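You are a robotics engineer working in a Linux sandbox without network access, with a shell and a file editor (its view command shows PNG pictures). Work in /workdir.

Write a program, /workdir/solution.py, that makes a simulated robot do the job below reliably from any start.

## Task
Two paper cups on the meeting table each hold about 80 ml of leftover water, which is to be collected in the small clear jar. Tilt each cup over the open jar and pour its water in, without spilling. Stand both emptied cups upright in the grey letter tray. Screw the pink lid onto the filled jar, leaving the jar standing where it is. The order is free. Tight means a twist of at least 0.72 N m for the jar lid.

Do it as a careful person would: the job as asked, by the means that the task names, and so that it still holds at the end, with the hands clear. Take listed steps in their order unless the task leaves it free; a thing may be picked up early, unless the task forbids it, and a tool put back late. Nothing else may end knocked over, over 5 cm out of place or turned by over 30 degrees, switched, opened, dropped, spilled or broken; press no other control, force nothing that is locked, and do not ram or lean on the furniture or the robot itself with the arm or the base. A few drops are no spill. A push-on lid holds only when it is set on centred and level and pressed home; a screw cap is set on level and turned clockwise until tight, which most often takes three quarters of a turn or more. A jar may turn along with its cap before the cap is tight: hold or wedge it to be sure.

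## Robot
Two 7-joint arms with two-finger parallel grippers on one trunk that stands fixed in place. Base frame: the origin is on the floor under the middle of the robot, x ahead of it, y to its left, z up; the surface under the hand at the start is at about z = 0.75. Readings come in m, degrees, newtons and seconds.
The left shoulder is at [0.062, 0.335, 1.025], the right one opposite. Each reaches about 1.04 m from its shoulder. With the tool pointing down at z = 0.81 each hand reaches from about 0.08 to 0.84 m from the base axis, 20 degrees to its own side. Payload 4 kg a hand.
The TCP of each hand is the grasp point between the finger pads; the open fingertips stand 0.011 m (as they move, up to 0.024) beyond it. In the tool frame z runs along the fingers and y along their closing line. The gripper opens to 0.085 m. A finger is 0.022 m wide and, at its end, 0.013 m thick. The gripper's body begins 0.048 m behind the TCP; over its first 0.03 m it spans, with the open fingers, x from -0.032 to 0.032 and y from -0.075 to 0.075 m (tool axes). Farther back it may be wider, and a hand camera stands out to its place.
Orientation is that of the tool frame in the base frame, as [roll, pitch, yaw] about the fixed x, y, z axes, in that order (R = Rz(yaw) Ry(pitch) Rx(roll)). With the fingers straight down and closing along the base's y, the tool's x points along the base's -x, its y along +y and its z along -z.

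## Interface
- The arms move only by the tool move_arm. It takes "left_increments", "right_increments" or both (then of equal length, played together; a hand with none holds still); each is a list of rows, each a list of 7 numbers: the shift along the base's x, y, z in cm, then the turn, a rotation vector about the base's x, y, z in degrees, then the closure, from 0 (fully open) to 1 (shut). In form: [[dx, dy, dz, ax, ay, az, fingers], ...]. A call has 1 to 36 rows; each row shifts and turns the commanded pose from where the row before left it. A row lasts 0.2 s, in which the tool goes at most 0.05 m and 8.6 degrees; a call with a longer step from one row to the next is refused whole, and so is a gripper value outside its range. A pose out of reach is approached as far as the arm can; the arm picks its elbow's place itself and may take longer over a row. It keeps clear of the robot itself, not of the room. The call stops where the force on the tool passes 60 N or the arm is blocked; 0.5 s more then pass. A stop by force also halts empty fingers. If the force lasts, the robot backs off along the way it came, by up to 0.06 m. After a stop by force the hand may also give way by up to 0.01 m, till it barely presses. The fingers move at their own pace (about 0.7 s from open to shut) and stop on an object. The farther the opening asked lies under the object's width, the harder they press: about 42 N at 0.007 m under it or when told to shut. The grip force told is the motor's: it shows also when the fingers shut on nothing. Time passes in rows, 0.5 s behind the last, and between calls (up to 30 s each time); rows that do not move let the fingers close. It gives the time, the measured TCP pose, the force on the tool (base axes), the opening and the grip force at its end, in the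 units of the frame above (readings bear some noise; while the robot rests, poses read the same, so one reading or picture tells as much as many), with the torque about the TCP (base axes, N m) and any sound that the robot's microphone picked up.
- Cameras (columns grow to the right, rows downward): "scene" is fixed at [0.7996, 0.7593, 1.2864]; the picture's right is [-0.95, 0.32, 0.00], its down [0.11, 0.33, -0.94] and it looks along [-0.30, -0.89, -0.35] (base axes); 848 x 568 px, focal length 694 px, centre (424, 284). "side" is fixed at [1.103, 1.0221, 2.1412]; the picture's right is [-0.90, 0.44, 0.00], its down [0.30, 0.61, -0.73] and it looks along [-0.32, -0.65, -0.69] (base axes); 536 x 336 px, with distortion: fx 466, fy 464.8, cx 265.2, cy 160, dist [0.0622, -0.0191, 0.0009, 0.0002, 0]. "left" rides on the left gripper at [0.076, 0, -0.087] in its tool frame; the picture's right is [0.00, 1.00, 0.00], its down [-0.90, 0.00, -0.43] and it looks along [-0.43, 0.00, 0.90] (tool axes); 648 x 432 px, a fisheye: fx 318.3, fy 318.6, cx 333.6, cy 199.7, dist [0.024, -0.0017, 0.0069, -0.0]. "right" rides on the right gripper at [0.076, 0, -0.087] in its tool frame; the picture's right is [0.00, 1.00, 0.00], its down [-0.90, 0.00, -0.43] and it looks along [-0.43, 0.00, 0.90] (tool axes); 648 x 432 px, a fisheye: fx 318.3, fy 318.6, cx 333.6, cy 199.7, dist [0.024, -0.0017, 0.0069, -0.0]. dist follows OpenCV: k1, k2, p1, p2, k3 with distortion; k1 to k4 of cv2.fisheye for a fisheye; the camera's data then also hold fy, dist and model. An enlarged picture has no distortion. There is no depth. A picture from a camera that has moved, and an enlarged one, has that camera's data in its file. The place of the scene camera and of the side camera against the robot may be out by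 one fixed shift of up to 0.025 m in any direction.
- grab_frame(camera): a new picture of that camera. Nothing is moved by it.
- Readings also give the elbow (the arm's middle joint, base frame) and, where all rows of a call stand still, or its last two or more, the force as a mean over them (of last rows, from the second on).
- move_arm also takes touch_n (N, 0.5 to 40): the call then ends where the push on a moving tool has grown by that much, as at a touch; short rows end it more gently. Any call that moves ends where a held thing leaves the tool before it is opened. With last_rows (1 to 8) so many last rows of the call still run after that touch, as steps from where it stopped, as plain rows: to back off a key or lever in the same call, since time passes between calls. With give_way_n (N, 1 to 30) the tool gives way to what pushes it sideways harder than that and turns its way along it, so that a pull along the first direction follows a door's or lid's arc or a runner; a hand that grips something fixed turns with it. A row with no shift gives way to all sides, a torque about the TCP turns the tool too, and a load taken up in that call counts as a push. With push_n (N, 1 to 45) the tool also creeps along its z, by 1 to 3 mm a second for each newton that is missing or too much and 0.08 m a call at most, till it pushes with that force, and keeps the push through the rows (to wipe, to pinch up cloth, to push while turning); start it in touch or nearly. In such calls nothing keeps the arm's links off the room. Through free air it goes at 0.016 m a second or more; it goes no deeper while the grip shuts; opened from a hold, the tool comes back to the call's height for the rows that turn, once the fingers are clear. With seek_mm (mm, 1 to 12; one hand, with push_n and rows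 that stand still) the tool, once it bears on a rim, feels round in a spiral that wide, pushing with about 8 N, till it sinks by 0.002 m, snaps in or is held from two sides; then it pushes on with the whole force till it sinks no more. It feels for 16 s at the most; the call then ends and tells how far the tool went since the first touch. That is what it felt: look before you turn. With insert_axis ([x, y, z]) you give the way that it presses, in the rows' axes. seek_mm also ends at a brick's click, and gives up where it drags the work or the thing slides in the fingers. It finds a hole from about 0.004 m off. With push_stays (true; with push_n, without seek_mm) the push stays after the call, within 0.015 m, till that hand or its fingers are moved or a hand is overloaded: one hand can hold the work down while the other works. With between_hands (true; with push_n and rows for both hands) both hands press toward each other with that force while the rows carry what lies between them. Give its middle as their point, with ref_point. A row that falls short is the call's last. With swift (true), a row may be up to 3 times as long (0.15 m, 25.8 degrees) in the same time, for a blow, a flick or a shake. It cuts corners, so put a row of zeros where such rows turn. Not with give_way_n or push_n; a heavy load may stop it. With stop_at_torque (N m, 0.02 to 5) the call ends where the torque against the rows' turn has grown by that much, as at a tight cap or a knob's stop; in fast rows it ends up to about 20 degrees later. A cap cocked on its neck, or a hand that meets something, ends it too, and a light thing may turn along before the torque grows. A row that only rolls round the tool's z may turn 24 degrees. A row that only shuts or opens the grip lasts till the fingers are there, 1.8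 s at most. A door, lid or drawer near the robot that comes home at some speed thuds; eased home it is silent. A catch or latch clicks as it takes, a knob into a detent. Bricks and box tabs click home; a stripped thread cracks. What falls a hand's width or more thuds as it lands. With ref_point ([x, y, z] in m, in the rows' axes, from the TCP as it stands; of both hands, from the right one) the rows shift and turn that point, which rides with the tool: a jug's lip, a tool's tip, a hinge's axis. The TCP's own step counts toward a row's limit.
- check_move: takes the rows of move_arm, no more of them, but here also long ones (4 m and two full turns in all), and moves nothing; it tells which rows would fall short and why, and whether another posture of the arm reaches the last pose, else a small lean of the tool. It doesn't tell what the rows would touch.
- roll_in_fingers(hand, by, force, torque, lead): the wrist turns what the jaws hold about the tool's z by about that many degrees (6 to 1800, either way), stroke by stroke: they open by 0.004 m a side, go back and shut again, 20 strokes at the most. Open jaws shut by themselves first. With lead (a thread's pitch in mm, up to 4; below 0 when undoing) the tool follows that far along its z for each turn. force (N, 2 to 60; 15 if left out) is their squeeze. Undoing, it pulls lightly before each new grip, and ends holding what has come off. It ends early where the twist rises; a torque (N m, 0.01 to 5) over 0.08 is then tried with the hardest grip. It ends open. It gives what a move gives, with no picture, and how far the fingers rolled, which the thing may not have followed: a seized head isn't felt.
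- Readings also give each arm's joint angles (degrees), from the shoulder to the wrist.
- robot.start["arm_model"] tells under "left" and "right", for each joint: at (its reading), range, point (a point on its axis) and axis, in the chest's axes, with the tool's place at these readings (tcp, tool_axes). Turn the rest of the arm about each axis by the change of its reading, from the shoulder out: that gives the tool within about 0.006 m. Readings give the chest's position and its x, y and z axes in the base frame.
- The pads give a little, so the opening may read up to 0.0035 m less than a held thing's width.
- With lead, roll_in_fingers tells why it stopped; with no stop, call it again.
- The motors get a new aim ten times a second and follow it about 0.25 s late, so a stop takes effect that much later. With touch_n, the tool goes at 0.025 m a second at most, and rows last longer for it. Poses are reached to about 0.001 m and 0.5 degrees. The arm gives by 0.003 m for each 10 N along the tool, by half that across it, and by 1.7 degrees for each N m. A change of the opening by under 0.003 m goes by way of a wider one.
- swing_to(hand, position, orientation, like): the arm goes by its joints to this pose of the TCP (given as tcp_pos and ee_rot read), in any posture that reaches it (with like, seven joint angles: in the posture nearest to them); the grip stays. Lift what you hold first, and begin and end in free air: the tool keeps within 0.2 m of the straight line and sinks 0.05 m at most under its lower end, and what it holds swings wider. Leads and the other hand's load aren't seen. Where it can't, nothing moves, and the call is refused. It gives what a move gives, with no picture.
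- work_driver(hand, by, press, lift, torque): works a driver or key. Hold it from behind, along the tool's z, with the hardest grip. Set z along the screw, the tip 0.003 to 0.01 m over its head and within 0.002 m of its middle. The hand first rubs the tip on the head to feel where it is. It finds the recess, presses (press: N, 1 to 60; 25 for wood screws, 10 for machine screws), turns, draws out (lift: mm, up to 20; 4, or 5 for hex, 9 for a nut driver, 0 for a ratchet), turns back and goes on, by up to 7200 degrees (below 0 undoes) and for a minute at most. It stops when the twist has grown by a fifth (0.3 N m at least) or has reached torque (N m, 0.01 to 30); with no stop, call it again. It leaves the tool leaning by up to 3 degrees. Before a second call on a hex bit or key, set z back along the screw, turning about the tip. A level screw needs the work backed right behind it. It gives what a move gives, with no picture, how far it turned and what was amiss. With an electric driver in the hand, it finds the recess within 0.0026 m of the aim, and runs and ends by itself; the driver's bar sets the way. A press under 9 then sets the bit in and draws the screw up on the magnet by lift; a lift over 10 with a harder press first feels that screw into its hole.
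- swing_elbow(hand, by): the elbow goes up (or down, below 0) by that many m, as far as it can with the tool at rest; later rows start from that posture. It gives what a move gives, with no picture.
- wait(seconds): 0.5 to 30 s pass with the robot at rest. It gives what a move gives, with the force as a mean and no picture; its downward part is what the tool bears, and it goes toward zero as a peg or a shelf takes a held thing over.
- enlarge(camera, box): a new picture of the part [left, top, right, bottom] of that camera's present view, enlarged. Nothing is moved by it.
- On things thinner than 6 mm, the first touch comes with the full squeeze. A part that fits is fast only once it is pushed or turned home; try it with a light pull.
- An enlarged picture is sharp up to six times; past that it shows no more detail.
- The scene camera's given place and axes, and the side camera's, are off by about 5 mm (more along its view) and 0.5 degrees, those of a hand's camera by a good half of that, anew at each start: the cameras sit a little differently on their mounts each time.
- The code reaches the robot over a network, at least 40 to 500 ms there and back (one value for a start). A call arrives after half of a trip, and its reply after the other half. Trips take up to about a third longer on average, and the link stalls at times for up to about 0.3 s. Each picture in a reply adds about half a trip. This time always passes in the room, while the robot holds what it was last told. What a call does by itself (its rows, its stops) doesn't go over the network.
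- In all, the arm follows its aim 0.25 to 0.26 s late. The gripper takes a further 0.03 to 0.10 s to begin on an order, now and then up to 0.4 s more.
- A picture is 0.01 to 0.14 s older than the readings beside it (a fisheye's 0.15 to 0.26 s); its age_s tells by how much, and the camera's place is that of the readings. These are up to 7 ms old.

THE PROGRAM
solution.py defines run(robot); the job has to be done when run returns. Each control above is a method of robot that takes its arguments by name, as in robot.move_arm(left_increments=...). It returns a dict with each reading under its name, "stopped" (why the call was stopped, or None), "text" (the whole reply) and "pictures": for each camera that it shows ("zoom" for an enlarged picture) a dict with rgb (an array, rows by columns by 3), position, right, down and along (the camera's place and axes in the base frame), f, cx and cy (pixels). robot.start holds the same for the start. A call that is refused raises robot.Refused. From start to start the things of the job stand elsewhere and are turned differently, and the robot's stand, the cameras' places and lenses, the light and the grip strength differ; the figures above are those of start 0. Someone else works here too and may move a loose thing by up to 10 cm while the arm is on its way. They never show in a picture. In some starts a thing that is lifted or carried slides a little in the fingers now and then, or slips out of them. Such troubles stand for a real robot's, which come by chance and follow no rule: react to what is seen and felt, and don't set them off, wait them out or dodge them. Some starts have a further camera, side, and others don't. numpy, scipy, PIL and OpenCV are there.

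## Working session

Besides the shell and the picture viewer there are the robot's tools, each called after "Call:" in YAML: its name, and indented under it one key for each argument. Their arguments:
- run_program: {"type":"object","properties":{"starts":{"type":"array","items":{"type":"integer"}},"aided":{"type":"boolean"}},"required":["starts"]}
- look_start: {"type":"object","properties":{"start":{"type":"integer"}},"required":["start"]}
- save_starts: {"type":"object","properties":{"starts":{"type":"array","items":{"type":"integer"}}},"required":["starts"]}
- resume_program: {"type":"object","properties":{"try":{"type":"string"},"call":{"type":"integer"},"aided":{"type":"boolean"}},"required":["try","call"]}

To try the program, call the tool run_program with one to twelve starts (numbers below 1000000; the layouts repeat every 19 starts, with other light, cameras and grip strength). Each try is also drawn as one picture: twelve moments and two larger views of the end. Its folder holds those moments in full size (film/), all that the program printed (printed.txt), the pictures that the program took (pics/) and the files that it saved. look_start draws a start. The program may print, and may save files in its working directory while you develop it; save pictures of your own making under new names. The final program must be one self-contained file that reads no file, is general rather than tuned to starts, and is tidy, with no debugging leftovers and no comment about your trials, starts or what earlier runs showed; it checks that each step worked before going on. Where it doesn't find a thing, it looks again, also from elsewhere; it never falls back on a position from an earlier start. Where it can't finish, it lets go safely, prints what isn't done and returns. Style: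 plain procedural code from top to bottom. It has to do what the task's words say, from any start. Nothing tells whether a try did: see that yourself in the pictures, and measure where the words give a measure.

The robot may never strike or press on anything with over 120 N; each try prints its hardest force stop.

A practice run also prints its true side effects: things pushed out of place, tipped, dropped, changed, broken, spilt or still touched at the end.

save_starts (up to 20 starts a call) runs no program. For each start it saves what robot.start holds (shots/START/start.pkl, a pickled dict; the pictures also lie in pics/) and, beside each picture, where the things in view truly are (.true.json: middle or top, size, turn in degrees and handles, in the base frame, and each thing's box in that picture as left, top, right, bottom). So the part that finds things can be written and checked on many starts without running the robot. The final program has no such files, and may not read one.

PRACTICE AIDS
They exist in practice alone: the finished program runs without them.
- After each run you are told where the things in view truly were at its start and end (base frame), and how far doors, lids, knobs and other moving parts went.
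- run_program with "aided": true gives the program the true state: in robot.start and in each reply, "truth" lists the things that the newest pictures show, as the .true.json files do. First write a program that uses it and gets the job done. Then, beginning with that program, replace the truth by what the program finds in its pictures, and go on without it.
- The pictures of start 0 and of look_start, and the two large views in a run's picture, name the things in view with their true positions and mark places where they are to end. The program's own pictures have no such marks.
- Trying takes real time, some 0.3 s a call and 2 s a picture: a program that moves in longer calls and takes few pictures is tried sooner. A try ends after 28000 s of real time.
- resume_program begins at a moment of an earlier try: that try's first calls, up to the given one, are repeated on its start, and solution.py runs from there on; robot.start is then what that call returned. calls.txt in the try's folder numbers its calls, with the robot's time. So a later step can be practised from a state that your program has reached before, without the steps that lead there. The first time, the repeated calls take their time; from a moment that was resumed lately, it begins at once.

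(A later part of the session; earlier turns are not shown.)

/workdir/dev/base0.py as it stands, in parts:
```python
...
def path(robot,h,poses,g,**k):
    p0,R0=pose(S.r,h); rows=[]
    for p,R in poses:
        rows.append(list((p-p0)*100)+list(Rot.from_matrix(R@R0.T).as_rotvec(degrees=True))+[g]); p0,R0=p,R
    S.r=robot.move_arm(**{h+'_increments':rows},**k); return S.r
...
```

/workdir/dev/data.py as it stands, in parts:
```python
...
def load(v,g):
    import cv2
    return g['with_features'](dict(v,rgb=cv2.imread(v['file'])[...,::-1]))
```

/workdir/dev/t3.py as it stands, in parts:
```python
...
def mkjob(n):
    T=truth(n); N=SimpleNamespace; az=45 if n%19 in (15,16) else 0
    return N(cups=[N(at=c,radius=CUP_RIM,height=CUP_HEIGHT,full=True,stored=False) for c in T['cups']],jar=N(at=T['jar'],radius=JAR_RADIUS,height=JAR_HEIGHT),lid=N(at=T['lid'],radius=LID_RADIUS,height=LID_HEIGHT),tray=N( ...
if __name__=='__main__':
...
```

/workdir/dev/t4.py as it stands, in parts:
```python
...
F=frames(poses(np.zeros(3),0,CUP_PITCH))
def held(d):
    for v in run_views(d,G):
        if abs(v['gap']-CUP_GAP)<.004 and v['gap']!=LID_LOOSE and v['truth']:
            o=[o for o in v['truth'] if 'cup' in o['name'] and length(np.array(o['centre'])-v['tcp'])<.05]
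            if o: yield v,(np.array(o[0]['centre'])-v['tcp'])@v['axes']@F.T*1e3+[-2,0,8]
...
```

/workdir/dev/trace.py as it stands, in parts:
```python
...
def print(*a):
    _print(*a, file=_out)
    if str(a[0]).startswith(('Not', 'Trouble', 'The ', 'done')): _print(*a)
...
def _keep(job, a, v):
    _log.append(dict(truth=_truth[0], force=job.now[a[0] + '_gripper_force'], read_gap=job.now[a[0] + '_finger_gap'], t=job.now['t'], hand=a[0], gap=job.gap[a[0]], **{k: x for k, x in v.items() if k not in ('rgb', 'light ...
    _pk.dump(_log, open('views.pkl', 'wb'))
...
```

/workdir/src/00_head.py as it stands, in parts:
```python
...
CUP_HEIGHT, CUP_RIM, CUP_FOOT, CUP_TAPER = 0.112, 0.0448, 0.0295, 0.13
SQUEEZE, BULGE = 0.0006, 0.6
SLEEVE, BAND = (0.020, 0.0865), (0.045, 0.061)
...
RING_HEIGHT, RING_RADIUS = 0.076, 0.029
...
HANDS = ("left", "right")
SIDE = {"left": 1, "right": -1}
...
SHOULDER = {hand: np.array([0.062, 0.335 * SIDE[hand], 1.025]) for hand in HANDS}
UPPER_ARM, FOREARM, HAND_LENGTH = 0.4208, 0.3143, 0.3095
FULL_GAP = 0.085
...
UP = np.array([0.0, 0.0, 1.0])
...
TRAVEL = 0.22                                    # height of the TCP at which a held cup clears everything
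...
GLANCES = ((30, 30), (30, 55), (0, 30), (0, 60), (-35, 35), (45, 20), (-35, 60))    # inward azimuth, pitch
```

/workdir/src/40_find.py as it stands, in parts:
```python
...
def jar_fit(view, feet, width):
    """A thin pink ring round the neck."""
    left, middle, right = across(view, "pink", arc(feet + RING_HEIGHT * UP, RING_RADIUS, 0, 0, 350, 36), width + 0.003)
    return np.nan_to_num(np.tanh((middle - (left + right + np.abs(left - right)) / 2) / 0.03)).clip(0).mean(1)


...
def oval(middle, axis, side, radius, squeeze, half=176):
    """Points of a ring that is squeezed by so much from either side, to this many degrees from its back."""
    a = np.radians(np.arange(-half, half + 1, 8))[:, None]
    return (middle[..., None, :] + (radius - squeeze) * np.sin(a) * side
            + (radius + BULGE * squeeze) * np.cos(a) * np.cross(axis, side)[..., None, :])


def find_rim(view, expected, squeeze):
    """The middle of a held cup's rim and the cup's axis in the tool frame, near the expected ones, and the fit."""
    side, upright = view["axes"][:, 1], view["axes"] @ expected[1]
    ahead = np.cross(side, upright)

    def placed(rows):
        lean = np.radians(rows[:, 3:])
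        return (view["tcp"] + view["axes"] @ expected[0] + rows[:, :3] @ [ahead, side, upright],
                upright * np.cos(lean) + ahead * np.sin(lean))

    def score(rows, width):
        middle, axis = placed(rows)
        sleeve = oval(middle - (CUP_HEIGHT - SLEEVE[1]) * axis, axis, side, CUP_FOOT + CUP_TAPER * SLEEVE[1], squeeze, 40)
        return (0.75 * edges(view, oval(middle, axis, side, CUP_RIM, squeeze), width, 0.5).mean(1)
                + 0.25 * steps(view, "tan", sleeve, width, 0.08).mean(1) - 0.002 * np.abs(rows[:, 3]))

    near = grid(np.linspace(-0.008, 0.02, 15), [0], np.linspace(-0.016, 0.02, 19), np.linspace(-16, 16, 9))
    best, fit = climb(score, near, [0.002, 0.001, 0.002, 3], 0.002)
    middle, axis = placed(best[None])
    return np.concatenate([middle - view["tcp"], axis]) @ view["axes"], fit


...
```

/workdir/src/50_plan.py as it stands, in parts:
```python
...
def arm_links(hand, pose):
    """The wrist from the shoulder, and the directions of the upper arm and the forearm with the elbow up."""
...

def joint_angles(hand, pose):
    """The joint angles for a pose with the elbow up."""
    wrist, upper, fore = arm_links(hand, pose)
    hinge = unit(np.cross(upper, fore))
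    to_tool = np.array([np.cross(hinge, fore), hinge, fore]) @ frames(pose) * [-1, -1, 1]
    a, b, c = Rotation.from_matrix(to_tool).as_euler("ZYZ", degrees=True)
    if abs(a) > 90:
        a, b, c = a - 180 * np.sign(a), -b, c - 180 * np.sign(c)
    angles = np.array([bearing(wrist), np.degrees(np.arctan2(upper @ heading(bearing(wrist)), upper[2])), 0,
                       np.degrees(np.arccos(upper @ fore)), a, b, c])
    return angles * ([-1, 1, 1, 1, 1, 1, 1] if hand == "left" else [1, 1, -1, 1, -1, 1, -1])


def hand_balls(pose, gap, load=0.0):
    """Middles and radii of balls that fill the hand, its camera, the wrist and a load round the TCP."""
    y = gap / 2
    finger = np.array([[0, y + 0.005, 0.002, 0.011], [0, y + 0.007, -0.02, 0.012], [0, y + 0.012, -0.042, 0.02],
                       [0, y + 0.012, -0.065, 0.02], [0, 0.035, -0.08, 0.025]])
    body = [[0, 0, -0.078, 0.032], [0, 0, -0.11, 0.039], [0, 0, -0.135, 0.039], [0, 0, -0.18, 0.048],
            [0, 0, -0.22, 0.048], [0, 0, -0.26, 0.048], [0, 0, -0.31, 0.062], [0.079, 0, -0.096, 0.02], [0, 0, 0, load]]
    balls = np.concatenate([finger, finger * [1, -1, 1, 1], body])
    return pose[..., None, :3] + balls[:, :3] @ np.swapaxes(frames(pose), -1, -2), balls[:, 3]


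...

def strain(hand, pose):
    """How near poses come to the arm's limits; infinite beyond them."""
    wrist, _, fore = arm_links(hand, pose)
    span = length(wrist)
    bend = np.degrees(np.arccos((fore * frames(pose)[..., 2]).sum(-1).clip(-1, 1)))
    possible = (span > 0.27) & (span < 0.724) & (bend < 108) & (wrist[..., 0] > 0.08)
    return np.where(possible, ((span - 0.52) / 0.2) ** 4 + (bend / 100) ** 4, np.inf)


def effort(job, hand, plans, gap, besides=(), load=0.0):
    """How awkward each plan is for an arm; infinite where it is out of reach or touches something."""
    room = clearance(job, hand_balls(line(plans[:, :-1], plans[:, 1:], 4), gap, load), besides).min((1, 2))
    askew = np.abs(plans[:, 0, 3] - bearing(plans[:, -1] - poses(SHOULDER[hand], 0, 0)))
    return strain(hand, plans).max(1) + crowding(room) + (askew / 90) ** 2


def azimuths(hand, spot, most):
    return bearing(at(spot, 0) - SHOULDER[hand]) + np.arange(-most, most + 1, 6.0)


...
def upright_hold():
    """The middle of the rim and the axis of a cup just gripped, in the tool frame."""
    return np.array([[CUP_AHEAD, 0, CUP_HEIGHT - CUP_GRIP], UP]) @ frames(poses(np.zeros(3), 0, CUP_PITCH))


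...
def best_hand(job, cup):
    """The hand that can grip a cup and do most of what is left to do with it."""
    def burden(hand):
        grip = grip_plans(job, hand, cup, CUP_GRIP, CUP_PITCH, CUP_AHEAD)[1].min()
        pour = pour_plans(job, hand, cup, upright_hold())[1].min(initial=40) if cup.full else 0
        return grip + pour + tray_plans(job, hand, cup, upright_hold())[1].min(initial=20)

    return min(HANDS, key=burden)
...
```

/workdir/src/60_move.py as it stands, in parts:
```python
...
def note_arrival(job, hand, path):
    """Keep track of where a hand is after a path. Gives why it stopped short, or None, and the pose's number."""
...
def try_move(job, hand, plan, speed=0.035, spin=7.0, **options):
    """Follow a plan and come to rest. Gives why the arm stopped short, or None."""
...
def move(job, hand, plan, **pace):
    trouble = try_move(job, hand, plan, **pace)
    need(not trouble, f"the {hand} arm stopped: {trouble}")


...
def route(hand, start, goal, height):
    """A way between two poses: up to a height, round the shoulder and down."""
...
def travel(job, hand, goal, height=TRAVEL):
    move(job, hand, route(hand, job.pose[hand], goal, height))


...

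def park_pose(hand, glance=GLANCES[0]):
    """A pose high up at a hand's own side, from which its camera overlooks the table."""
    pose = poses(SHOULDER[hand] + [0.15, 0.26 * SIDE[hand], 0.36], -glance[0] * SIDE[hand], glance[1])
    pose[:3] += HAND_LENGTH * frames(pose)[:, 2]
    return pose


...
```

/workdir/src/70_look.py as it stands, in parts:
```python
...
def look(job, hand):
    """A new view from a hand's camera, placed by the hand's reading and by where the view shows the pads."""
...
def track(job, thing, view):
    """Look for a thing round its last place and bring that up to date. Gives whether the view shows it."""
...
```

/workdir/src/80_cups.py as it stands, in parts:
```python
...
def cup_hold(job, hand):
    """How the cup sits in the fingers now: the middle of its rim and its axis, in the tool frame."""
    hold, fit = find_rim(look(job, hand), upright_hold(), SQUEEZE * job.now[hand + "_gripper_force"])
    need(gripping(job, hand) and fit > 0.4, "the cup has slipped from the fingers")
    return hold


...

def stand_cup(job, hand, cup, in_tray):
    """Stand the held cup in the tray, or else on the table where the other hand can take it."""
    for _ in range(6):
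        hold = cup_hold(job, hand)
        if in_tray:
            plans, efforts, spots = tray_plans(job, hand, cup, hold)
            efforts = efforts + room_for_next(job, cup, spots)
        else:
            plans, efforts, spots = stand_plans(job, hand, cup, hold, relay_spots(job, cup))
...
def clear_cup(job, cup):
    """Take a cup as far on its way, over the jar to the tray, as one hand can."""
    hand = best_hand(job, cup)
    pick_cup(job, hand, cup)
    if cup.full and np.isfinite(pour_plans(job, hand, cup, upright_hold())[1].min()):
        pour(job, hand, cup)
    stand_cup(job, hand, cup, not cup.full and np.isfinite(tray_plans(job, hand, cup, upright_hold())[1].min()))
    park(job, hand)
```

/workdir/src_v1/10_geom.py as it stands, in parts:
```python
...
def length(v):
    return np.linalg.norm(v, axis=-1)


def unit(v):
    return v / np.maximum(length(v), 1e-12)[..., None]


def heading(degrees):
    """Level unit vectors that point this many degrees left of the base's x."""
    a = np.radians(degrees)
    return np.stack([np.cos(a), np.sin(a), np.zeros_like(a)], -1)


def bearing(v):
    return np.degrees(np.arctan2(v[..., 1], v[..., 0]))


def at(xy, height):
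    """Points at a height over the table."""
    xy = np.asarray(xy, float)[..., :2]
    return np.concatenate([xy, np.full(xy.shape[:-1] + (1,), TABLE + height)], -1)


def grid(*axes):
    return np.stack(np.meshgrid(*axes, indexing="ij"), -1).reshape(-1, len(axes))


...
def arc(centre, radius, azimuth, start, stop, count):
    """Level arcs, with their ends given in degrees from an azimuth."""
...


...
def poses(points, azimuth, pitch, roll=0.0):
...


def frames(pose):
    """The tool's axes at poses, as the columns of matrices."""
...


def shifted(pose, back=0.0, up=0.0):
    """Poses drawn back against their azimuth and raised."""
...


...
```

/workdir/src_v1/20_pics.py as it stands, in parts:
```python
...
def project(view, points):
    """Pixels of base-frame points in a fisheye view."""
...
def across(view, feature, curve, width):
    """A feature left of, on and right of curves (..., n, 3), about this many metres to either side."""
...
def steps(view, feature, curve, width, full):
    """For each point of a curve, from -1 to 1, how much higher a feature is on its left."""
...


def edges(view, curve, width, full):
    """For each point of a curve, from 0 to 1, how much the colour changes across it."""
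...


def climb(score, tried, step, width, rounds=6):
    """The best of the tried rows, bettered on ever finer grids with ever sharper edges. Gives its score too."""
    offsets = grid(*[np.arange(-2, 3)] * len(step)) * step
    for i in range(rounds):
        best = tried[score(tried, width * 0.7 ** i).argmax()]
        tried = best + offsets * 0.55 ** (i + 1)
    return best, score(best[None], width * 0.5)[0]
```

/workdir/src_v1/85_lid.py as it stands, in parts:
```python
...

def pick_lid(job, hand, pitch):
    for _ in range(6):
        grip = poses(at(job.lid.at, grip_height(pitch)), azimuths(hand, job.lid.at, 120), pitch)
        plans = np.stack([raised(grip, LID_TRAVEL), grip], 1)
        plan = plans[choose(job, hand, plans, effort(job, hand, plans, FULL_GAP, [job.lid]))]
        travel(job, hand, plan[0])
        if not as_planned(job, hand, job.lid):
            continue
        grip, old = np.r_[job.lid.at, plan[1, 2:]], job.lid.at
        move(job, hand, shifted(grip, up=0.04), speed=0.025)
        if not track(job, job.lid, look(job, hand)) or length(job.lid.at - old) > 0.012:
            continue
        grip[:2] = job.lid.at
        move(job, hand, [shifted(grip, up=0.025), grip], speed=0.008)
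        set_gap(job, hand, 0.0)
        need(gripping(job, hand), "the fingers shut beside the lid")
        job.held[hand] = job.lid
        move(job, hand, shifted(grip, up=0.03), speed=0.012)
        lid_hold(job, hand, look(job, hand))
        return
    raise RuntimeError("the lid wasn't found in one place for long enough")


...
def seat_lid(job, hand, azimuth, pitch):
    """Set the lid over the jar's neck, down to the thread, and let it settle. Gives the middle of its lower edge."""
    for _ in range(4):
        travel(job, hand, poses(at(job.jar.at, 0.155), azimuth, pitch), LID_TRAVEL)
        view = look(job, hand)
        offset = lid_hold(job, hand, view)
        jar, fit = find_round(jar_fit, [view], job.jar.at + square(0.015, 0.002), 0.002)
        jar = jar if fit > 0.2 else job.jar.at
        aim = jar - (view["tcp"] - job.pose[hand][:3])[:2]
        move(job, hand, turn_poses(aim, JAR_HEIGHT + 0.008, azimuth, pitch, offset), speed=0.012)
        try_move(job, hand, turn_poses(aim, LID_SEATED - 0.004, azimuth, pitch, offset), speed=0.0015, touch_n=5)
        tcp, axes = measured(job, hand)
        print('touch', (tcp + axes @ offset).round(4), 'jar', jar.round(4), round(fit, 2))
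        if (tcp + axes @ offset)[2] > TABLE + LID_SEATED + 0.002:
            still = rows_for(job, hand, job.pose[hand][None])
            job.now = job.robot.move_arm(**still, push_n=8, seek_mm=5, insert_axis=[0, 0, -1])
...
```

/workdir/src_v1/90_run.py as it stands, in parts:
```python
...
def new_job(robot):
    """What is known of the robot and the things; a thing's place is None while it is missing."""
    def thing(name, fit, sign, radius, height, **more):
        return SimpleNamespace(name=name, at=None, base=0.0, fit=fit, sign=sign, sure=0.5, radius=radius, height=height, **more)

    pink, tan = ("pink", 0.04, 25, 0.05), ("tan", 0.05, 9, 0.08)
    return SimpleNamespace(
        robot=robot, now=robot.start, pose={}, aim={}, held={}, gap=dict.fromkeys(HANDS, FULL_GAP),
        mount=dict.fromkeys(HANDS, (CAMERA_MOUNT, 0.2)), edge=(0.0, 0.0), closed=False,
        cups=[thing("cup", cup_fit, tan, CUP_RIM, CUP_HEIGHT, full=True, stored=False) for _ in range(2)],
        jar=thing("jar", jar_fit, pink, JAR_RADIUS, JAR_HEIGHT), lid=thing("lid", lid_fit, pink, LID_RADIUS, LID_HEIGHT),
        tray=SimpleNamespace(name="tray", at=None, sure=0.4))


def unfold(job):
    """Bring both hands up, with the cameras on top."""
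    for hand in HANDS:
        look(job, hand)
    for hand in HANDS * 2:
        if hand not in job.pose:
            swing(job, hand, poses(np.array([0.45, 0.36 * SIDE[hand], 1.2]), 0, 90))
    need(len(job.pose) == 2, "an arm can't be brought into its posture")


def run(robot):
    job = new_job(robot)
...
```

```bash
cd /workdir; python - <<'E'
def sub(f,a,b):
    s=open(f).read(); assert s.count(a)==1,(f,a,s.count(a)); open(f,'w').write(s.replace(a,b))
sub('src/40_find.py','middle[..., None, :] + (radius - squeeze) * np.sin(a) * side','middle[..., None, :] - (radius - squeeze) * np.sin(a) * side')
sub('src/40_find.py','np.cos(a) * np.cross(axis, side)[..., None, :])','np.cos(a) * np.cross(side, axis)[..., None, :])')
sub('src/40_find.py','ahead = np.cross(side, upright)','ahead = np.cross(upright, side)')
E
for b in "0.001, 0.3" "0.001, 0.1" "0.0012, 0.3" "0.0012, 0.1" "0.0008, 0.2"; do sed -i "s/^SQUEEZE, BULGE = .*/SQUEEZE, BULGE = $b/" src/00_head.py; echo $b; python dev/t4.py runs/013_start{28,24,19,30} | tail -4; done
```

```text
0.001, 0.3
runs/013_start19 193.6 [  4.01   0.37 -12.41] 10.9 0.53
runs/013_start19 199.8 [  3.93   0.33 -12.1 ] 10.7 0.52
runs/013_start19 199.8 [  3.93   0.38 -12.1 ] 10.9 0.53
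59 mean [ 2.68 -0.1  -3.04  1.54  0.64] sd [1.04 0.59 3.27 4.07 0.07] min fit 0.5
0.001, 0.1
runs/013_start19 130.8 [ 2.06  0.41 -5.31] 0.1 0.66
runs/013_start19 193.6 [ 2.18  0.38 -7.84] 6.7 0.55
runs/013_start19 199.8 [  2.42   0.43 -11.09] 11.4 0.54
59 mean [ 1.27 -0.05 -2.24  1.8   0.68] sd [1.16 0.66 2.26 3.32 0.07] min fit 0.46
0.0012, 0.3
runs/013_start19 193.6 [  3.89   0.37 -12.13] 10.3 0.52
runs/013_start19 199.8 [  3.47   0.1  -11.09] 9.2 0.49
runs/013_start19 199.8 [ 2.47  0.61 -9.4 ] 7.8 0.5
59 mean [ 2.34 -0.19 -1.65  1.49  0.6 ] sd [1.8  0.54 4.45 5.44 0.07] min fit 0.48
0.0012, 0.1
runs/013_start19 117.3 [ 1.37 -0.52 -8.9 ] 11.0 0.54
runs/013_start19 181.8 [  2.03  -0.15 -10.67] 11.4 0.52
runs/013_start19 193.6 [  2.02   0.43 -10.52] 10.4 0.53
59 mean [ 0.94 -0.17 -1.05  1.23  0.64] sd [1.58 0.55 4.11 4.2  0.07] min fit 0.51
0.0008, 0.2
runs/013_start19 130.8 [ 2.09  0.36 -4.26] 1.0 0.67
runs/013_start19 130.8 [ 3.11  0.51 -6.57] 0.7 0.69
runs/013_start19 223.7 [ 2.47 -0.54 -4.29] 1.0 0.78
59 mean [ 2.42 -0.02 -3.25  1.29  0.71] sd [0.74 0.54 1.46 1.69 0.05] min fit 0.6
```

```bash
cd /workdir; cat > dev/t7.py <<'E'
import sys; sys.path[:0]=['dev','.']
from t4 import *
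R=[]
for d in sys.argv[1:]:
    for k,(v,t) in enumerate(held(d)):
        if k%2: continue
        w=load(v,G); A=v['axes']; h=upright_hold(); mid=v['tcp']+A@(h[0]+F.T@t/1e3); ax=A@h[1]; side=A[:,1]; back=np.cross(side,ax)
        a=np.radians(np.arange(0,360,6))[:,None]
        def sc(r,width):
            return edges(w,mid+r[:,None,3:4]*side+r[:,None,2:3]*back-r[:,None,:1]*np.sin(a)*side+r[:,None,1:2]*np.cos(a)*back,width,.5).mean(1)
        b,f=climb(sc,grid(np.linspace(.034,.046,13),np.linspace(.042,.052,11),np.linspace(-.003,.003,7),[0]),[.001]*4,.0015)
        a2=np.radians(np.arange(-30,31,6))[:,None]
        def s2(r,width):
            return steps(w,'tan',mid-(CUP_HEIGHT-SLEEVE[1])*ax-.036*np.sin(a2)*side+r[:,None,:1]*np.cos(a2)*back,width,.08).mean(1)
        b2,f2=climb(s2,grid(np.linspace(.034,.052,19)),[.001],.0015)
        print(d[-2:],v['hand'][0],v['force'],v['read_gap'],(b*1e3).round(1),round(f,2),(b2*1e3).round(1),round(f2,2))
E
python dev/t7.py runs/013_start{28,24,19,30}
```

```text
28 r 6.3 0.07 [36.7 48.5  3.2 -0.3] 0.58 [41.] 0.96
28 r 6.4 0.07 [38.  42.7  3.3  0.1] 0.75 [40.5] 0.95
28 r 6.6 0.07 [38.4 42.7  3.   0.3] 0.73 [40.4] 0.94
28 r 5.0 0.07 [35.8 48.8  3.3  0.1] 0.76 [40.3] 0.96
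28 r 5.5 0.07 [38.7 44.2  1.3  0.4] 0.81 [40.1] 0.93
28 l 4.5 0.0694 [36.6 41.7  3.7  0.5] 0.76 [40.2] 0.76
28 l 5.2 0.0694 [38.9 44.   2.7 -0.7] 0.76 [39.9] 0.83
28 l 4.2 0.0692 [36.5 43.9  4.8  0.3] 0.66 [38.6] 0.95
28 l 4.3 0.0692 [38.2 40.2  2.2 -0.4] 0.75 [38.5] 0.96
24 r 6.4 0.0687 [36.3 41.9  2.7  0.7] 0.75 [39.4] 0.8
24 r 6.6 0.0693 [37.1 46.1  0.9 -0.4] 0.69 [40.4] 0.83
24 r 6.6 0.0693 [37.7 40.9  2.3 -0.3] 0.69 [40.2] 0.84
24 r 6.7 0.0693 [37.7 44.5 -0.1  0. ] 0.79 [39.4] 0.76
24 r 7.5 0.0693 [37.5 44.   0.6  0.1] 0.68 [39.5] 0.78
24 r 6.8 0.0692 [36.3 42.2  3.2  0.9] 0.63 [40.4] 0.63
24 r 6.3 0.0695 [37.6 42.   2.9  0.2] 0.69 [39.9] 0.67
24 r 6.6 0.0695 [36.4 42.5  3.7  0.1] 0.72 [40.] 0.67
24 r 6.4 0.0695 [37.1 43.7  1.8 -0.6] 0.76 [40.4] 0.77
19 l 5.8 0.069 [38.1 41.8  2.6  0.7] 0.81 [39.5] 0.7
19 l 6.0 0.069 [38.6 42.9  0.8 -0.6] 0.78 [40.5] 0.86
19 l 5.7 0.069 [38.4 46.4  2.8 -0.8] 0.74 [39.8] 0.78
19 l 5.3 0.069 [36.8 41.5  4.6 -0.4] 0.77 [40.8] 0.8
19 l 5.3 0.069 [38.8 42.7  1.7 -0.3] 0.78 [39.5] 0.89
19 l 5.8 0.0693 [37.  42.7  3.   0.8] 0.77 [40.5] 0.75
19 l 6.1 0.0693 [38.3 42.3  2.9 -0.2] 0.78 [40.1] 0.72
19 l 5.3 0.0693 [37.7 43.8  2.1  0.8] 0.84 [40.5] 0.76
19 l 6.0 0.0693 [37.8 41.7  4.1 -0.1] 0.81 [40.6] 0.88
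30 r 5.5 0.068 [38.2 43.1  2.2 -0.3] 0.76 [40.] 0.79
30 r 5.8 0.068 [38.6 42.9  1.8  0.2] 0.74 [39.7] 0.78
30 r 5.0 0.068 [38.2 43.3  1.8 -1. ] 0.77 [40.4] 0.81
```

```bash
cd /workdir; python - <<'E'
def sub(f,a,b):
    s=open(f).read(); assert s.count(a)==1,(f,a,s.count(a)); open(f,'w').write(s.replace(a,b))
sub('src/40_find.py','(radius + BULGE * squeeze) * np.cos(a)','radius * np.cos(a)')
sub('src/40_find.py','oval(middle, axis, side, CUP_RIM, squeeze), width','oval(middle - BEAD * axis, axis, side, CUP_RIM - BEAD, squeeze), width')
E
for b in "0.001, 0.001" "0.001, 0.0015" "0.0009, 0.0015" "0.0008, 0.002" "0.0008, 0.001"; do sed -i "s/^SQUEEZE, B.* = .*/SQUEEZE, BEAD = $b/" src/00_head.py; echo $b; python dev/t4.py runs/013_start{28,24,19,30} | tail -3; done
```

```text
0.001, 0.001
runs/013_start19 199.8 [ 0.27  0.17 -8.86] 12.6 0.55
runs/013_start19 199.8 [ 0.42  0.22 -9.41] 13.1 0.55
59 mean [-0.03 -0.19 -0.8   2.75  0.64] sd [1.12 0.56 2.47 4.17 0.06] min fit 0.5
0.001, 0.0015
runs/013_start19 199.8 [-0.32  0.17 -8.79] 14.2 0.54
runs/013_start30 77.4 [-3.78 -0.38  2.4 ] 12.5 0.59
59 mean [-0.88 -0.16  0.08  4.86  0.61] sd [2.1  0.47 4.05 5.81 0.06] min fit 0.5
0.0009, 0.0015
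runs/013_start19 199.8 [-0.26 -0.09 -8.48] 13.4 0.55
runs/013_start19 199.8 [-0.08  0.15 -8.9 ] 14.1 0.55
59 mean [-0.67 -0.11 -0.53  4.89  0.62] sd [1.73 0.6  3.22 5.51 0.07] min fit 0.48
0.0008, 0.002
runs/013_start19 233.1 [-1.35  0.31 -8.13] 15.3 0.51
runs/013_start30 70.6 [-0.92  0.46  0.33] 4.4 0.66
59 mean [-1.04 -0.05  0.05  5.64  0.61] sd [2.19 0.53 3.61 5.79 0.06] min fit 0.48
0.0008, 0.001
runs/013_start19 117.3 [-0.18 -2.23 -6.37] 10.9 0.56
runs/013_start19 130.8 [ 1.12  0.35 -4.47] 1.9 0.65
59 mean [ 0.3  -0.04 -1.23  2.9   0.68] sd [1.03 0.59 1.36 2.81 0.06] min fit 0.5
```

```bash
cd /workdir; sed -i "s/^SQUEEZE, B.* = .*/SQUEEZE, BEAD = 0.0009, 0.001/" src/00_head.py; cat > dev/t8.py <<'E'
import sys; sys.path[:0]=['dev','.']
from t4 import *
ims=[]
for d,T in (('runs/013_start19',199.8),('runs/013_start19',130.8),('runs/013_start28',112.5),('runs/013_start24',190.4)):
    v,t=[x for x in held(d) if abs(x[0]['t']-T)<.2][0]
    w=load(v,G); A=v['axes']; h=upright_hold(); mid=v['tcp']+A@(h[0]+F.T@t/1e3); ax=A@h[1]; side=A[:,1]; s=SQUEEZE*v['force']
    im=cv2.resize(w['rgb'][60:400,160:500,::-1],None,fx=2.2,fy=2.2,interpolation=cv2.INTER_CUBIC)
    H,fit=find_rim(w,h,s)
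    for m,a,c in ((mid,ax,(0,0,255)),(v['tcp']+A@H[0],A@H[1],(0,255,0))):
        P=np.vstack([oval(m-BEAD*a,a,side,CUP_RIM-BEAD,s),oval(m-(CUP_HEIGHT-SLEEVE[1])*a,a,side,CUP_FOOT+CUP_TAPER*SLEEVE[1],s,40)])
        for p in project(w,P): cv2.circle(im,tuple(((p-[160,60]+.5)*2.2).astype(int)),2,c,-1)
    ims.append(im)
cv2.imwrite('v/a.png',np.vstack([np.hstack(ims[:2]),np.hstack(ims[2:])]))
E
python dev/t8.py
```

```text
(no output)
```

View /workdir/v/a.png

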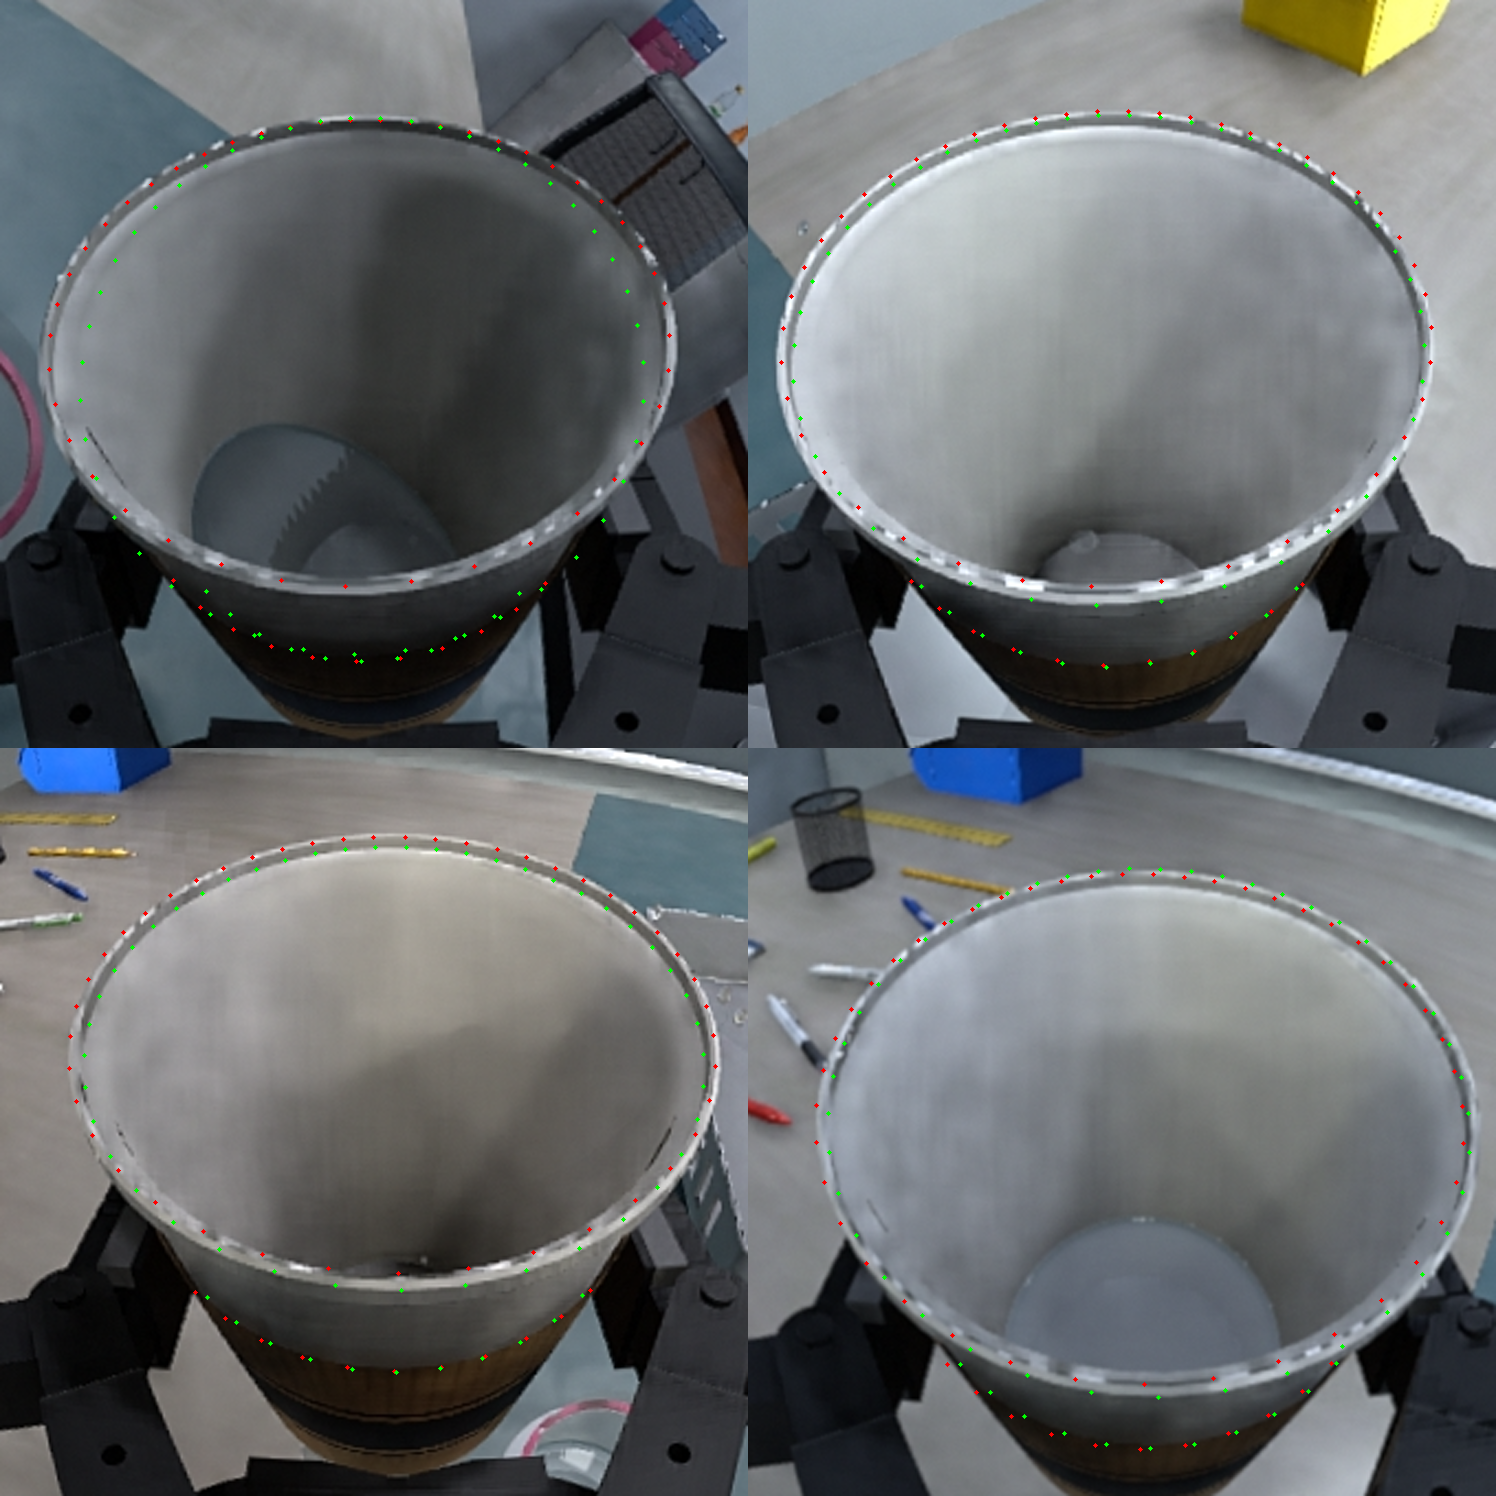

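```bash
cd /workdir; python - <<'E'
def sub(f,a,b):
    s=open(f).read(); assert s.count(a)==1,(f,a,s.count(a)); open(f,'w').write(s.replace(a,b))
sub('src/20_pics.py','def climb(','''def ridges(view, feature, curve, width, full):
    """For each point of a curve, from 0 to 1, how much higher a feature is there than on both sides."""
    left, middle, right = across(view, feature, curve, width)
    return np.nan_to_num(np.tanh((middle - np.maximum(left, right)) / full)).clip(0)


def climb(''')
sub('src/40_find.py','''    left, middle, right = across(view, "pink", arc(feet + RING_HEIGHT * UP, RING_RADIUS, 0, 0, 350, 36), width + 0.003)
    return np.nan_to_num(np.tanh((middle - (left + right + np.abs(left - right)) / 2) / 0.03)).clip(0).mean(1)''','''    return ridges(view, "pink", arc(feet + RING_HEIGHT * UP, RING_RADIUS, 0, 0, 350, 36), width + 0.003, 0.03).mean(1)''')
sub('src/40_find.py','''        return (0.75 * edges(view, oval(middle - BEAD * axis, axis, side, CUP_RIM - BEAD, squeeze), width, 0.5).mean(1)
                + 0.25 * steps(view, "tan", sleeve, width, 0.08).mean(1) - 0.002 * np.abs(rows[:, 3]))''','''        rim = oval(middle - BEAD * axis, axis, side, CUP_RIM - BEAD, squeeze)
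        return ((W1 * ridges(view, "light", rim, width + W3, W4) + W2 * edges(view, rim, width, 0.5)).mean(1)
                + 0.25 * steps(view, "tan", sleeve, width, 0.08).mean(1) - 0.002 * np.abs(rows[:, 3]))''')
open('src/05_tmp.py','w').write('')
E
for b in "0.75,0,0.001,0.08" "0.5,0.25,0.001,0.08" "0.5,0.25,0.0005,0.05" "0.5,0.25,0.002,0.08" "0.4,0.35,0.001,0.05"; do echo "W1,W2,W3,W4=$b" > src/05_tmp.py; echo $b; python dev/t4.py runs/013_start{28,24,19,30} | tail -3; done
```

```text
0.75,0,0.001,0.08
runs/013_start30 83.0 [ 2.33 -0.72 -5.98] 1.3 0.48
runs/013_start30 83.0 [ 2.3  -0.72 -5.84] 1.3 0.47
59 mean [ 2.38 -0.49 -4.91  0.2   0.49] sd [0.77 0.5  0.67 0.76 0.07] min fit 0.32
0.5,0.25,0.001,0.08
runs/013_start30 83.0 [ 2.26 -0.76 -5.8 ] 1.2 0.44
runs/013_start30 83.0 [ 2.26 -0.76 -5.8 ] 1.2 0.44
59 mean [ 1.88 -0.49 -3.88  0.37  0.45] sd [1.04 0.47 1.94 0.94 0.05] min fit 0.35
0.5,0.25,0.0005,0.05
runs/013_start30 70.6 [ 1.56 -0.17 -4.32] 0.9 0.44
runs/013_start30 83.0 [ 2.21 -0.83 -5.17] 1.2 0.41
59 mean [ 1.62 -0.39 -3.57  0.74  0.5 ] sd [1.13 0.42 1.95 2.15 0.08] min fit 0.37
0.5,0.25,0.002,0.08
runs/013_start30 83.0 [ 2.71 -0.45 -7.1 ] 1.2 0.53
runs/013_start30 83.0 [ 2.53 -0.36 -6.91] 1.0 0.54
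59 mean [ 2.65 -0.5  -5.7   0.15  0.49] sd [0.84 0.46 1.2  0.67 0.04] min fit 0.4
0.4,0.35,0.001,0.05
runs/013_start30 70.6 [ 1.46 -0.12 -5.03] 1.8 0.44
runs/013_start30 77.4 [ 2.49 -1.08 -5.44] 0.9 0.47
59 mean [ 1.66 -0.5  -3.38  0.55  0.49] sd [1.15 0.46 2.15 0.95 0.06] min fit 0.38
```

```bash
cd /workdir; rm src/05_tmp.py; python - <<'E'
def sub(f,a,b):
    s=open(f).read(); assert s.count(a)==1,(f,a,s.count(a)); open(f,'w').write(s.replace(a,b))
sub('src/40_find.py','''        rim = oval(middle - BEAD * axis, axis, side, CUP_RIM - BEAD, squeeze)
        return ((W1 * ridges(view, "light", rim, width + W3, W4) + W2 * edges(view, rim, width, 0.5)).mean(1)
''','''        rim = oval(middle - BEAD[0] * axis, axis, side, BEAD[1], squeeze)
        return (0.75 * ridges(view, "light", rim, width + 0.0013, 0.08).mean(1)
''')
sub('src/80_cups.py','fit > 0.4','fit > 0.2')
E
for b in "0.001, (0.004, 0.043)" "0.001, (0.004, 0.044)" "0.0009, (0.003, 0.043)" "0.0009, (0.004, 0.042)" "0.001, (0.005, 0.0435)"; do sed -i "s/^SQUEEZE, B.* = .*/SQUEEZE, BEAD = $b/" src/00_head.py; echo $b; python dev/t4.py runs/013_start{28,24,19,30} | tail -1; done
```

```text
0.001, (0.004, 0.043)
59 mean [ 0.81 -0.38 -0.58 -0.12  0.5 ] sd [0.88 0.43 1.17 0.75 0.07] min fit 0.31
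0.001, (0.004, 0.044)
59 mean [ 1.51 -0.66 -0.83 -1.36  0.49] sd [0.77 0.54 0.83 0.84 0.07] min fit 0.3
0.0009, (0.003, 0.043)
59 mean [ 1.39 -0.43 -2.33  0.46  0.5 ] sd [0.75 0.48 0.69 0.74 0.07] min fit 0.33
0.0009, (0.004, 0.042)
59 mean [ 0.53 -0.25 -0.94  1.51  0.48] sd [0.77 0.45 0.8  0.84 0.07] min fit 0.33
0.001, (0.005, 0.0435)
59 mean [ 0.98 -0.61  0.39 -1.17  0.5 ] sd [0.77 0.49 0.88 0.8  0.06] min fit 0.31
```

```bash
cd /workdir; sed -i "s/^SQUEEZE, B.* = .*/CUP_GIVE, BEAD = 0.001, (0.0045, 0.043)          # m for each N of grip; depth and radius of the rim's bright line/" src/00_head.py; sed -i 's/SQUEEZE/CUP_GIVE/g' src/*.py dev/t4.py dev/t8.py; python - <<'E'
def sub(f,a,b):
    s=open(f).read(); assert s.count(a)==1,(f,a,s.count(a)); open(f,'w').write(s.replace(a,b))
def between(f,a,b,new):
    s=open(f).read(); i=s.index(a); j=s.index(b,i) if b else len(s); open(f,'w').write(s[:i]+new+s[j:])
between('src/50_plan.py','def joint_angles','def hand_balls','''def wrist_angles(pose, upper, fore):
    """The wrist's joint angles. It is bent down for steep poses and up for flat ones, which keeps it off its limits."""
    hinge = unit(np.cross(upper, fore))
    m = np.stack([np.cross(hinge, fore), hinge, fore], -2) @ frames(pose) * [-1, -1, 1]
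    side = np.where(pose[..., 4] > 60, 1, -1)
    return np.degrees([np.arctan2(side * m[..., 1, 2], side * m[..., 0, 2]), side * np.arccos(m[..., 2, 2].clip(-1, 1)),
                       np.arctan2(side * m[..., 2, 1], -side * m[..., 2, 0])])


def joint_angles(hand, pose):
    """The joint angles for a pose with the elbow up."""
    wrist, upper, fore = arm_links(hand, pose)
    angles = np.array([bearing(wrist), np.degrees(np.arctan2(upper @ heading(bearing(wrist)), upper[2])), 0,
                       np.degrees(np.arccos(upper @ fore)), *wrist_angles(pose, upper, fore)])
    return angles * ([-1, 1, 1, 1, 1, 1, 1] if hand == "left" else [1, 1, -1, 1, -1, 1, -1])


''')
between('src/50_plan.py','def strain','def effort','''def strain(hand, pose):
    """How near poses come to the arm's limits; infinite beyond them."""
    wrist, upper, fore = arm_links(hand, pose)
    span, (first, bend, last) = length(wrist), np.abs(wrist_angles(pose, upper, fore))
    twist = np.maximum(first, last) * np.minimum(bend / 30, 1)
    possible = (span > 0.27) & (span < 0.724) & (bend < 108) & (wrist[..., 0] > 0.08)
    return np.where(possible, ((span - 0.52) / 0.2) ** 4 + (bend / 100) ** 4 + (twist / 150) ** 8, np.inf)


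''')
sub('src/50_plan.py','''.min(initial=20)
''','''.min(initial=20) + 3 * cup.tries[hand]
''')
between('src/60_move.py','def park_pose',None,'''def wrist_pose(hand, wrist, inward, pitch):
    """The pose with the wrist so far ahead of, outside and above the shoulder, and the fingers turned inward."""
    pose = poses(SHOULDER[hand] + np.multiply(wrist, [1, SIDE[hand], 1]), -inward * SIDE[hand], pitch)
    pose[:3] += HAND_LENGTH * frames(pose)[:, 2]
    return pose


def park_pose(hand, glance=GLANCES[0]):
    """A pose high up at a hand's own side, from which its camera overlooks the table."""
    return wrist_pose(hand, [0.15, 0.26, 0.36], *glance)


def swing(job, hand, pose):
    """Go to a pose by the joints, which brings the elbow up. Gives whether it could be done."""
    try:
        job.now = job.robot.swing_to(hand=hand, position=pose[:3].tolist(), like=joint_angles(hand, pose).tolist(),
                                     orientation=Rotation.from_matrix(frames(pose)).as_euler("xyz", degrees=True).tolist())
    except job.robot.Refused:
        return False
    return not note_arrival(job, hand, pose[None])[0]


def unwind(job, hand, pitch):
    """Straighten the wrist high in front of the shoulder, and from there bend it to a pitch by the joints."""
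    straight, bent = (wrist_pose(hand, [0.4, 0.05, 0.25], 0, angle) for angle in (30, pitch))
    try_move(job, hand, route(hand, job.pose[hand], straight, TRAVEL))
    if not swing(job, hand, bent):
        move(job, hand, bent)


def park(job, hand):
    if not np.allclose(job.pose[hand], park_pose(hand)):
        unwind(job, hand, 0)
        travel(job, hand, park_pose(hand))
''')
sub('dev/t3.py','full=True,stored=False','full=True,stored=False,tries=dict(left=0,right=0)')
sub('src/90_run.py','full=True, stored=False','full=True, stored=False, tries=dict.fromkeys(HANDS, 0)')
sub('src/90_run.py','''posture")
''','''posture")
    for hand in HANDS:
        park(job, hand)
''')
sub('src/85_lid.py','''def pick_lid(job, hand, pitch):
''','''def pick_lid(job, hand, pitch):
    unwind(job, hand, 70)
''')
sub('src/80_cups.py','''def stand_cup(''','''def inspect_tray(job, hand):
    """Look at the tray from close by, while no cup blocks the view."""
    spot = at(job.tray.at, TRAVEL)
    plans = shifted(poses(spot, azimuths(hand, spot, 90), 20), 0.2)[:, None].repeat(2, 1)
    efforts = effort(job, hand, plans, FULL_GAP)
    if np.isfinite(efforts.min()):
        travel(job, hand, plans[efforts.argmin(), 0])
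        track(job, job.tray, look(job, hand))
        print('tray', job.tray.at.round(4))


def stand_cup(''')
sub('src/80_cups.py','''    hand = best_hand(job, cup)
    pick_cup''','''    hand = best_hand(job, cup)
    inspect_tray(job, hand)
    pick_cup''')
E
timeout 560 python dev/t3.py | cut -c1-200; ./build.sh
```

```text
0 | l grip 2.2 az -113 pour 0.6 -79 113 tray 1.9 3.3 az -47 at 0.03,0.06 | l grip 0.8 az -85 pour 0.6 -79 113 tray 1.3 1.3 az -35 at 0.01,-0.08 | lid l hold 1.3 87 strokes [306, 306, 306, 204] 15.9
1 | r grip 0.1 az 41 pour 0.1 22 113 tray 1.6 3.7 az 22 at -0.03,0.00 | l grip 0.5 az -53 pour 0.3 -3 -113 tray 2.0 2.0 az -30 at 0.05,0.10 | lid l hold 0.5 58 strokes [306, 222, 198, 102] 15.2
2 | l grip 0.9 az -80 pour 0.2 -78 113 tray 2.1 2.8 az -12 at -0.05,0.08 | r grip 0.6 az 0 pour 1.3 75 -113 tray 0.7 0.7 az 28 at 0.03,-0.06 | lid r hold 0.6 -90 strokes [306, 306, 306, 126] 13.5
3 | l grip 0.5 az -68 pour 0.3 -86 113 tray 1.2 2.5 az -11 at -0.01,0.02 | r grip 0.3 az 35 pour 1.4 79 -113 tray 1.4 1.4 az 6 at 0.01,-0.10 | lid r hold 0.8 -98 strokes [306, 306, 138, 114] 14.9
4 | r grip 0.7 az 6 pour 0.5 -11 113 tray 1.1 3.7 az 12 at 0.01,-0.08 | l grip 0.1 az -63 pour 0.3 -63 113 tray 2.7 2.7 az -27 at -0.05,0.08 | lid r hold 0.7 -75 strokes [306, 306, 306, 174] 17.2
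5 | r grip 0.8 az -43 pour 0.2 18 -113 tray 2.5 6.2 az 12 at 0.05,-0.06 | r grip 1.6 az 35 pour 0.2 18 -113 tray 3.3 3.3 az 12 at -0.05,-0.11 | lid r hold 0.2 -34 strokes [0, 0, 102, 78] 16.9
6 | r grip 0.5 az 9 pour 0.4 68 -113 tray 1.1 2.1 az 21 at -0.01,0.04 | r grip 1.0 az -55 pour 0.4 68 -113 tray 1.0 1.0 az 9 at 0.01,-0.08 | lid l hold 0.9 80 strokes [306, 306, 306, 192] 19.1
7 | l grip 0.4 az -26 pour 0.3 -23 -113 tray 0.5 1.3 az -18 at -0.03,0.08 | r grip 0.4 az 26 pour 0.8 68 -113 tray 0.8 0.8 az 29 at -0.03,-0.08 | lid r hold 0.7 -83 strokes [306, 306, 306, 180] 23.0
8 | l grip 0.1 az -55 pour 0.2 -74 113 tray 1.7 2.6 az -38 at -0.01,-0.10 | r grip 0.5 az 11 pour 1.0 71 -113 tray 0.8 0.8 az 1 at 0.01,0.08 | lid r hold 0.6 -86 strokes [306, 306, 306, 174] 20.9
9 | r grip 0.1 az 52 pour 0.2 15 113 tray 0.8 1.8 az 15 at -0.01,0.04 | l grip 0.1 az -41 pour 0.3 -1 -113 tray 1.5 1.5 az -13 at 0.01,-0.10 | lid l hold 0.6 63 strokes [306, 246, 210, 114] 18.0
10 | r grip 0.2 az 35 pour 0.5 -13 113 tray 0.3 1.5 az -7 at -0.03,0.08 | l grip 0.3 az -58 pour 0.2 -20 -113 tray 1.1 1.1 az -25 at 0.01,-0.08 | lid r hold 0.7 -8 strokes [306, 306, 306, 126] 18.3
11 | r grip 0.5 az 32 pour 0.4 51 -113 tray 4.4 7.1 az 26 at -0.07,0.08 | l grip 0.8 az -56 pour 0.1 -53 113 tray 2.2 2.2 az -23 at 0.05,0.10 | lid r hold 0.4 -65 strokes [306, 306, 306, 138] 15.4
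12 | r grip 0.2 az 43 pour 0.2 11 113 tray 1.3 2.4 az 4 at 0.01,0.04 | r grip 0.5 az 31 pour 0.2 11 113 tray 1.0 1.0 az 16 at -0.03,-0.08 | lid l hold 0.7 59 strokes [306, 186, 174, 102] 17.4
13 | r grip 0.2 az 60 pour 0.1 19 113 tray 0.6 1.4 az 11 at 0.01,-0.08 | r grip 0.5 az 25 pour 0.1 19 113 tray 0.8 0.8 az 23 at -0.01,0.06 | lid l hold 0.4 7 strokes [0, 78, 126, 108] 18.8
14 | l grip 0.2 az -53 pour 0.1 -24 -113 tray 1.8 3.0 az -31 at 0.03,0.08 | l grip 0.8 az 50 pour 0.1 -24 -113 tray 1.2 1.2 az -19 at 0.01,-0.08 | lid r hold 0.4 -12 strokes [0, 0, 90, 90] 17.6
15 | l grip 0.4 az 23 pour 0.8 -51 113 tray 0.5 1.5 az 69 at -0.03,-0.08 | l grip 3.5 az 117 pour 0.8 -51 113 tray 0.9 0.9 az 57 at -0.03,0.06 | lid l hold 0.6 91 strokes [306, 306, 306, 168] 18.7
16 | l grip 0.4 az 30 pour 1.1 -55 113 tray 0.9 2.1 az -24 at 0.01,-0.10 | l grip 3.3 az 87 pour 1.1 -55 113 tray 1.2 1.2 az -12 at 0.03,0.04 | lid l hold 0.8 98 strokes [306, 306, 306, 180] 18.7
17 | l grip 0.9 az -37 pour 0.1 -65 113 tray 1.1 2.7 az -25 at -0.03,-0.08 | r grip 0.8 az 104 pour 0.9 62 -113 tray 1.5 1.5 az 3 at 0.03,0.06 | lid r hold 0.5 -77 strokes [306, 306, 306, 162] 17.5
18 | r grip 2.6 az 95 pour 0.6 -3 113 tray 0.5 1.3 az 25 at -0.01,-0.08 | l grip 0.2 az -55 pour 0.6 6 -113 tray 0.8 0.8 az -22 at -0.01,0.06 | lid l hold 1.2 87 strokes [306, 306, 306, 204] 17.9
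1138 solution.py
```

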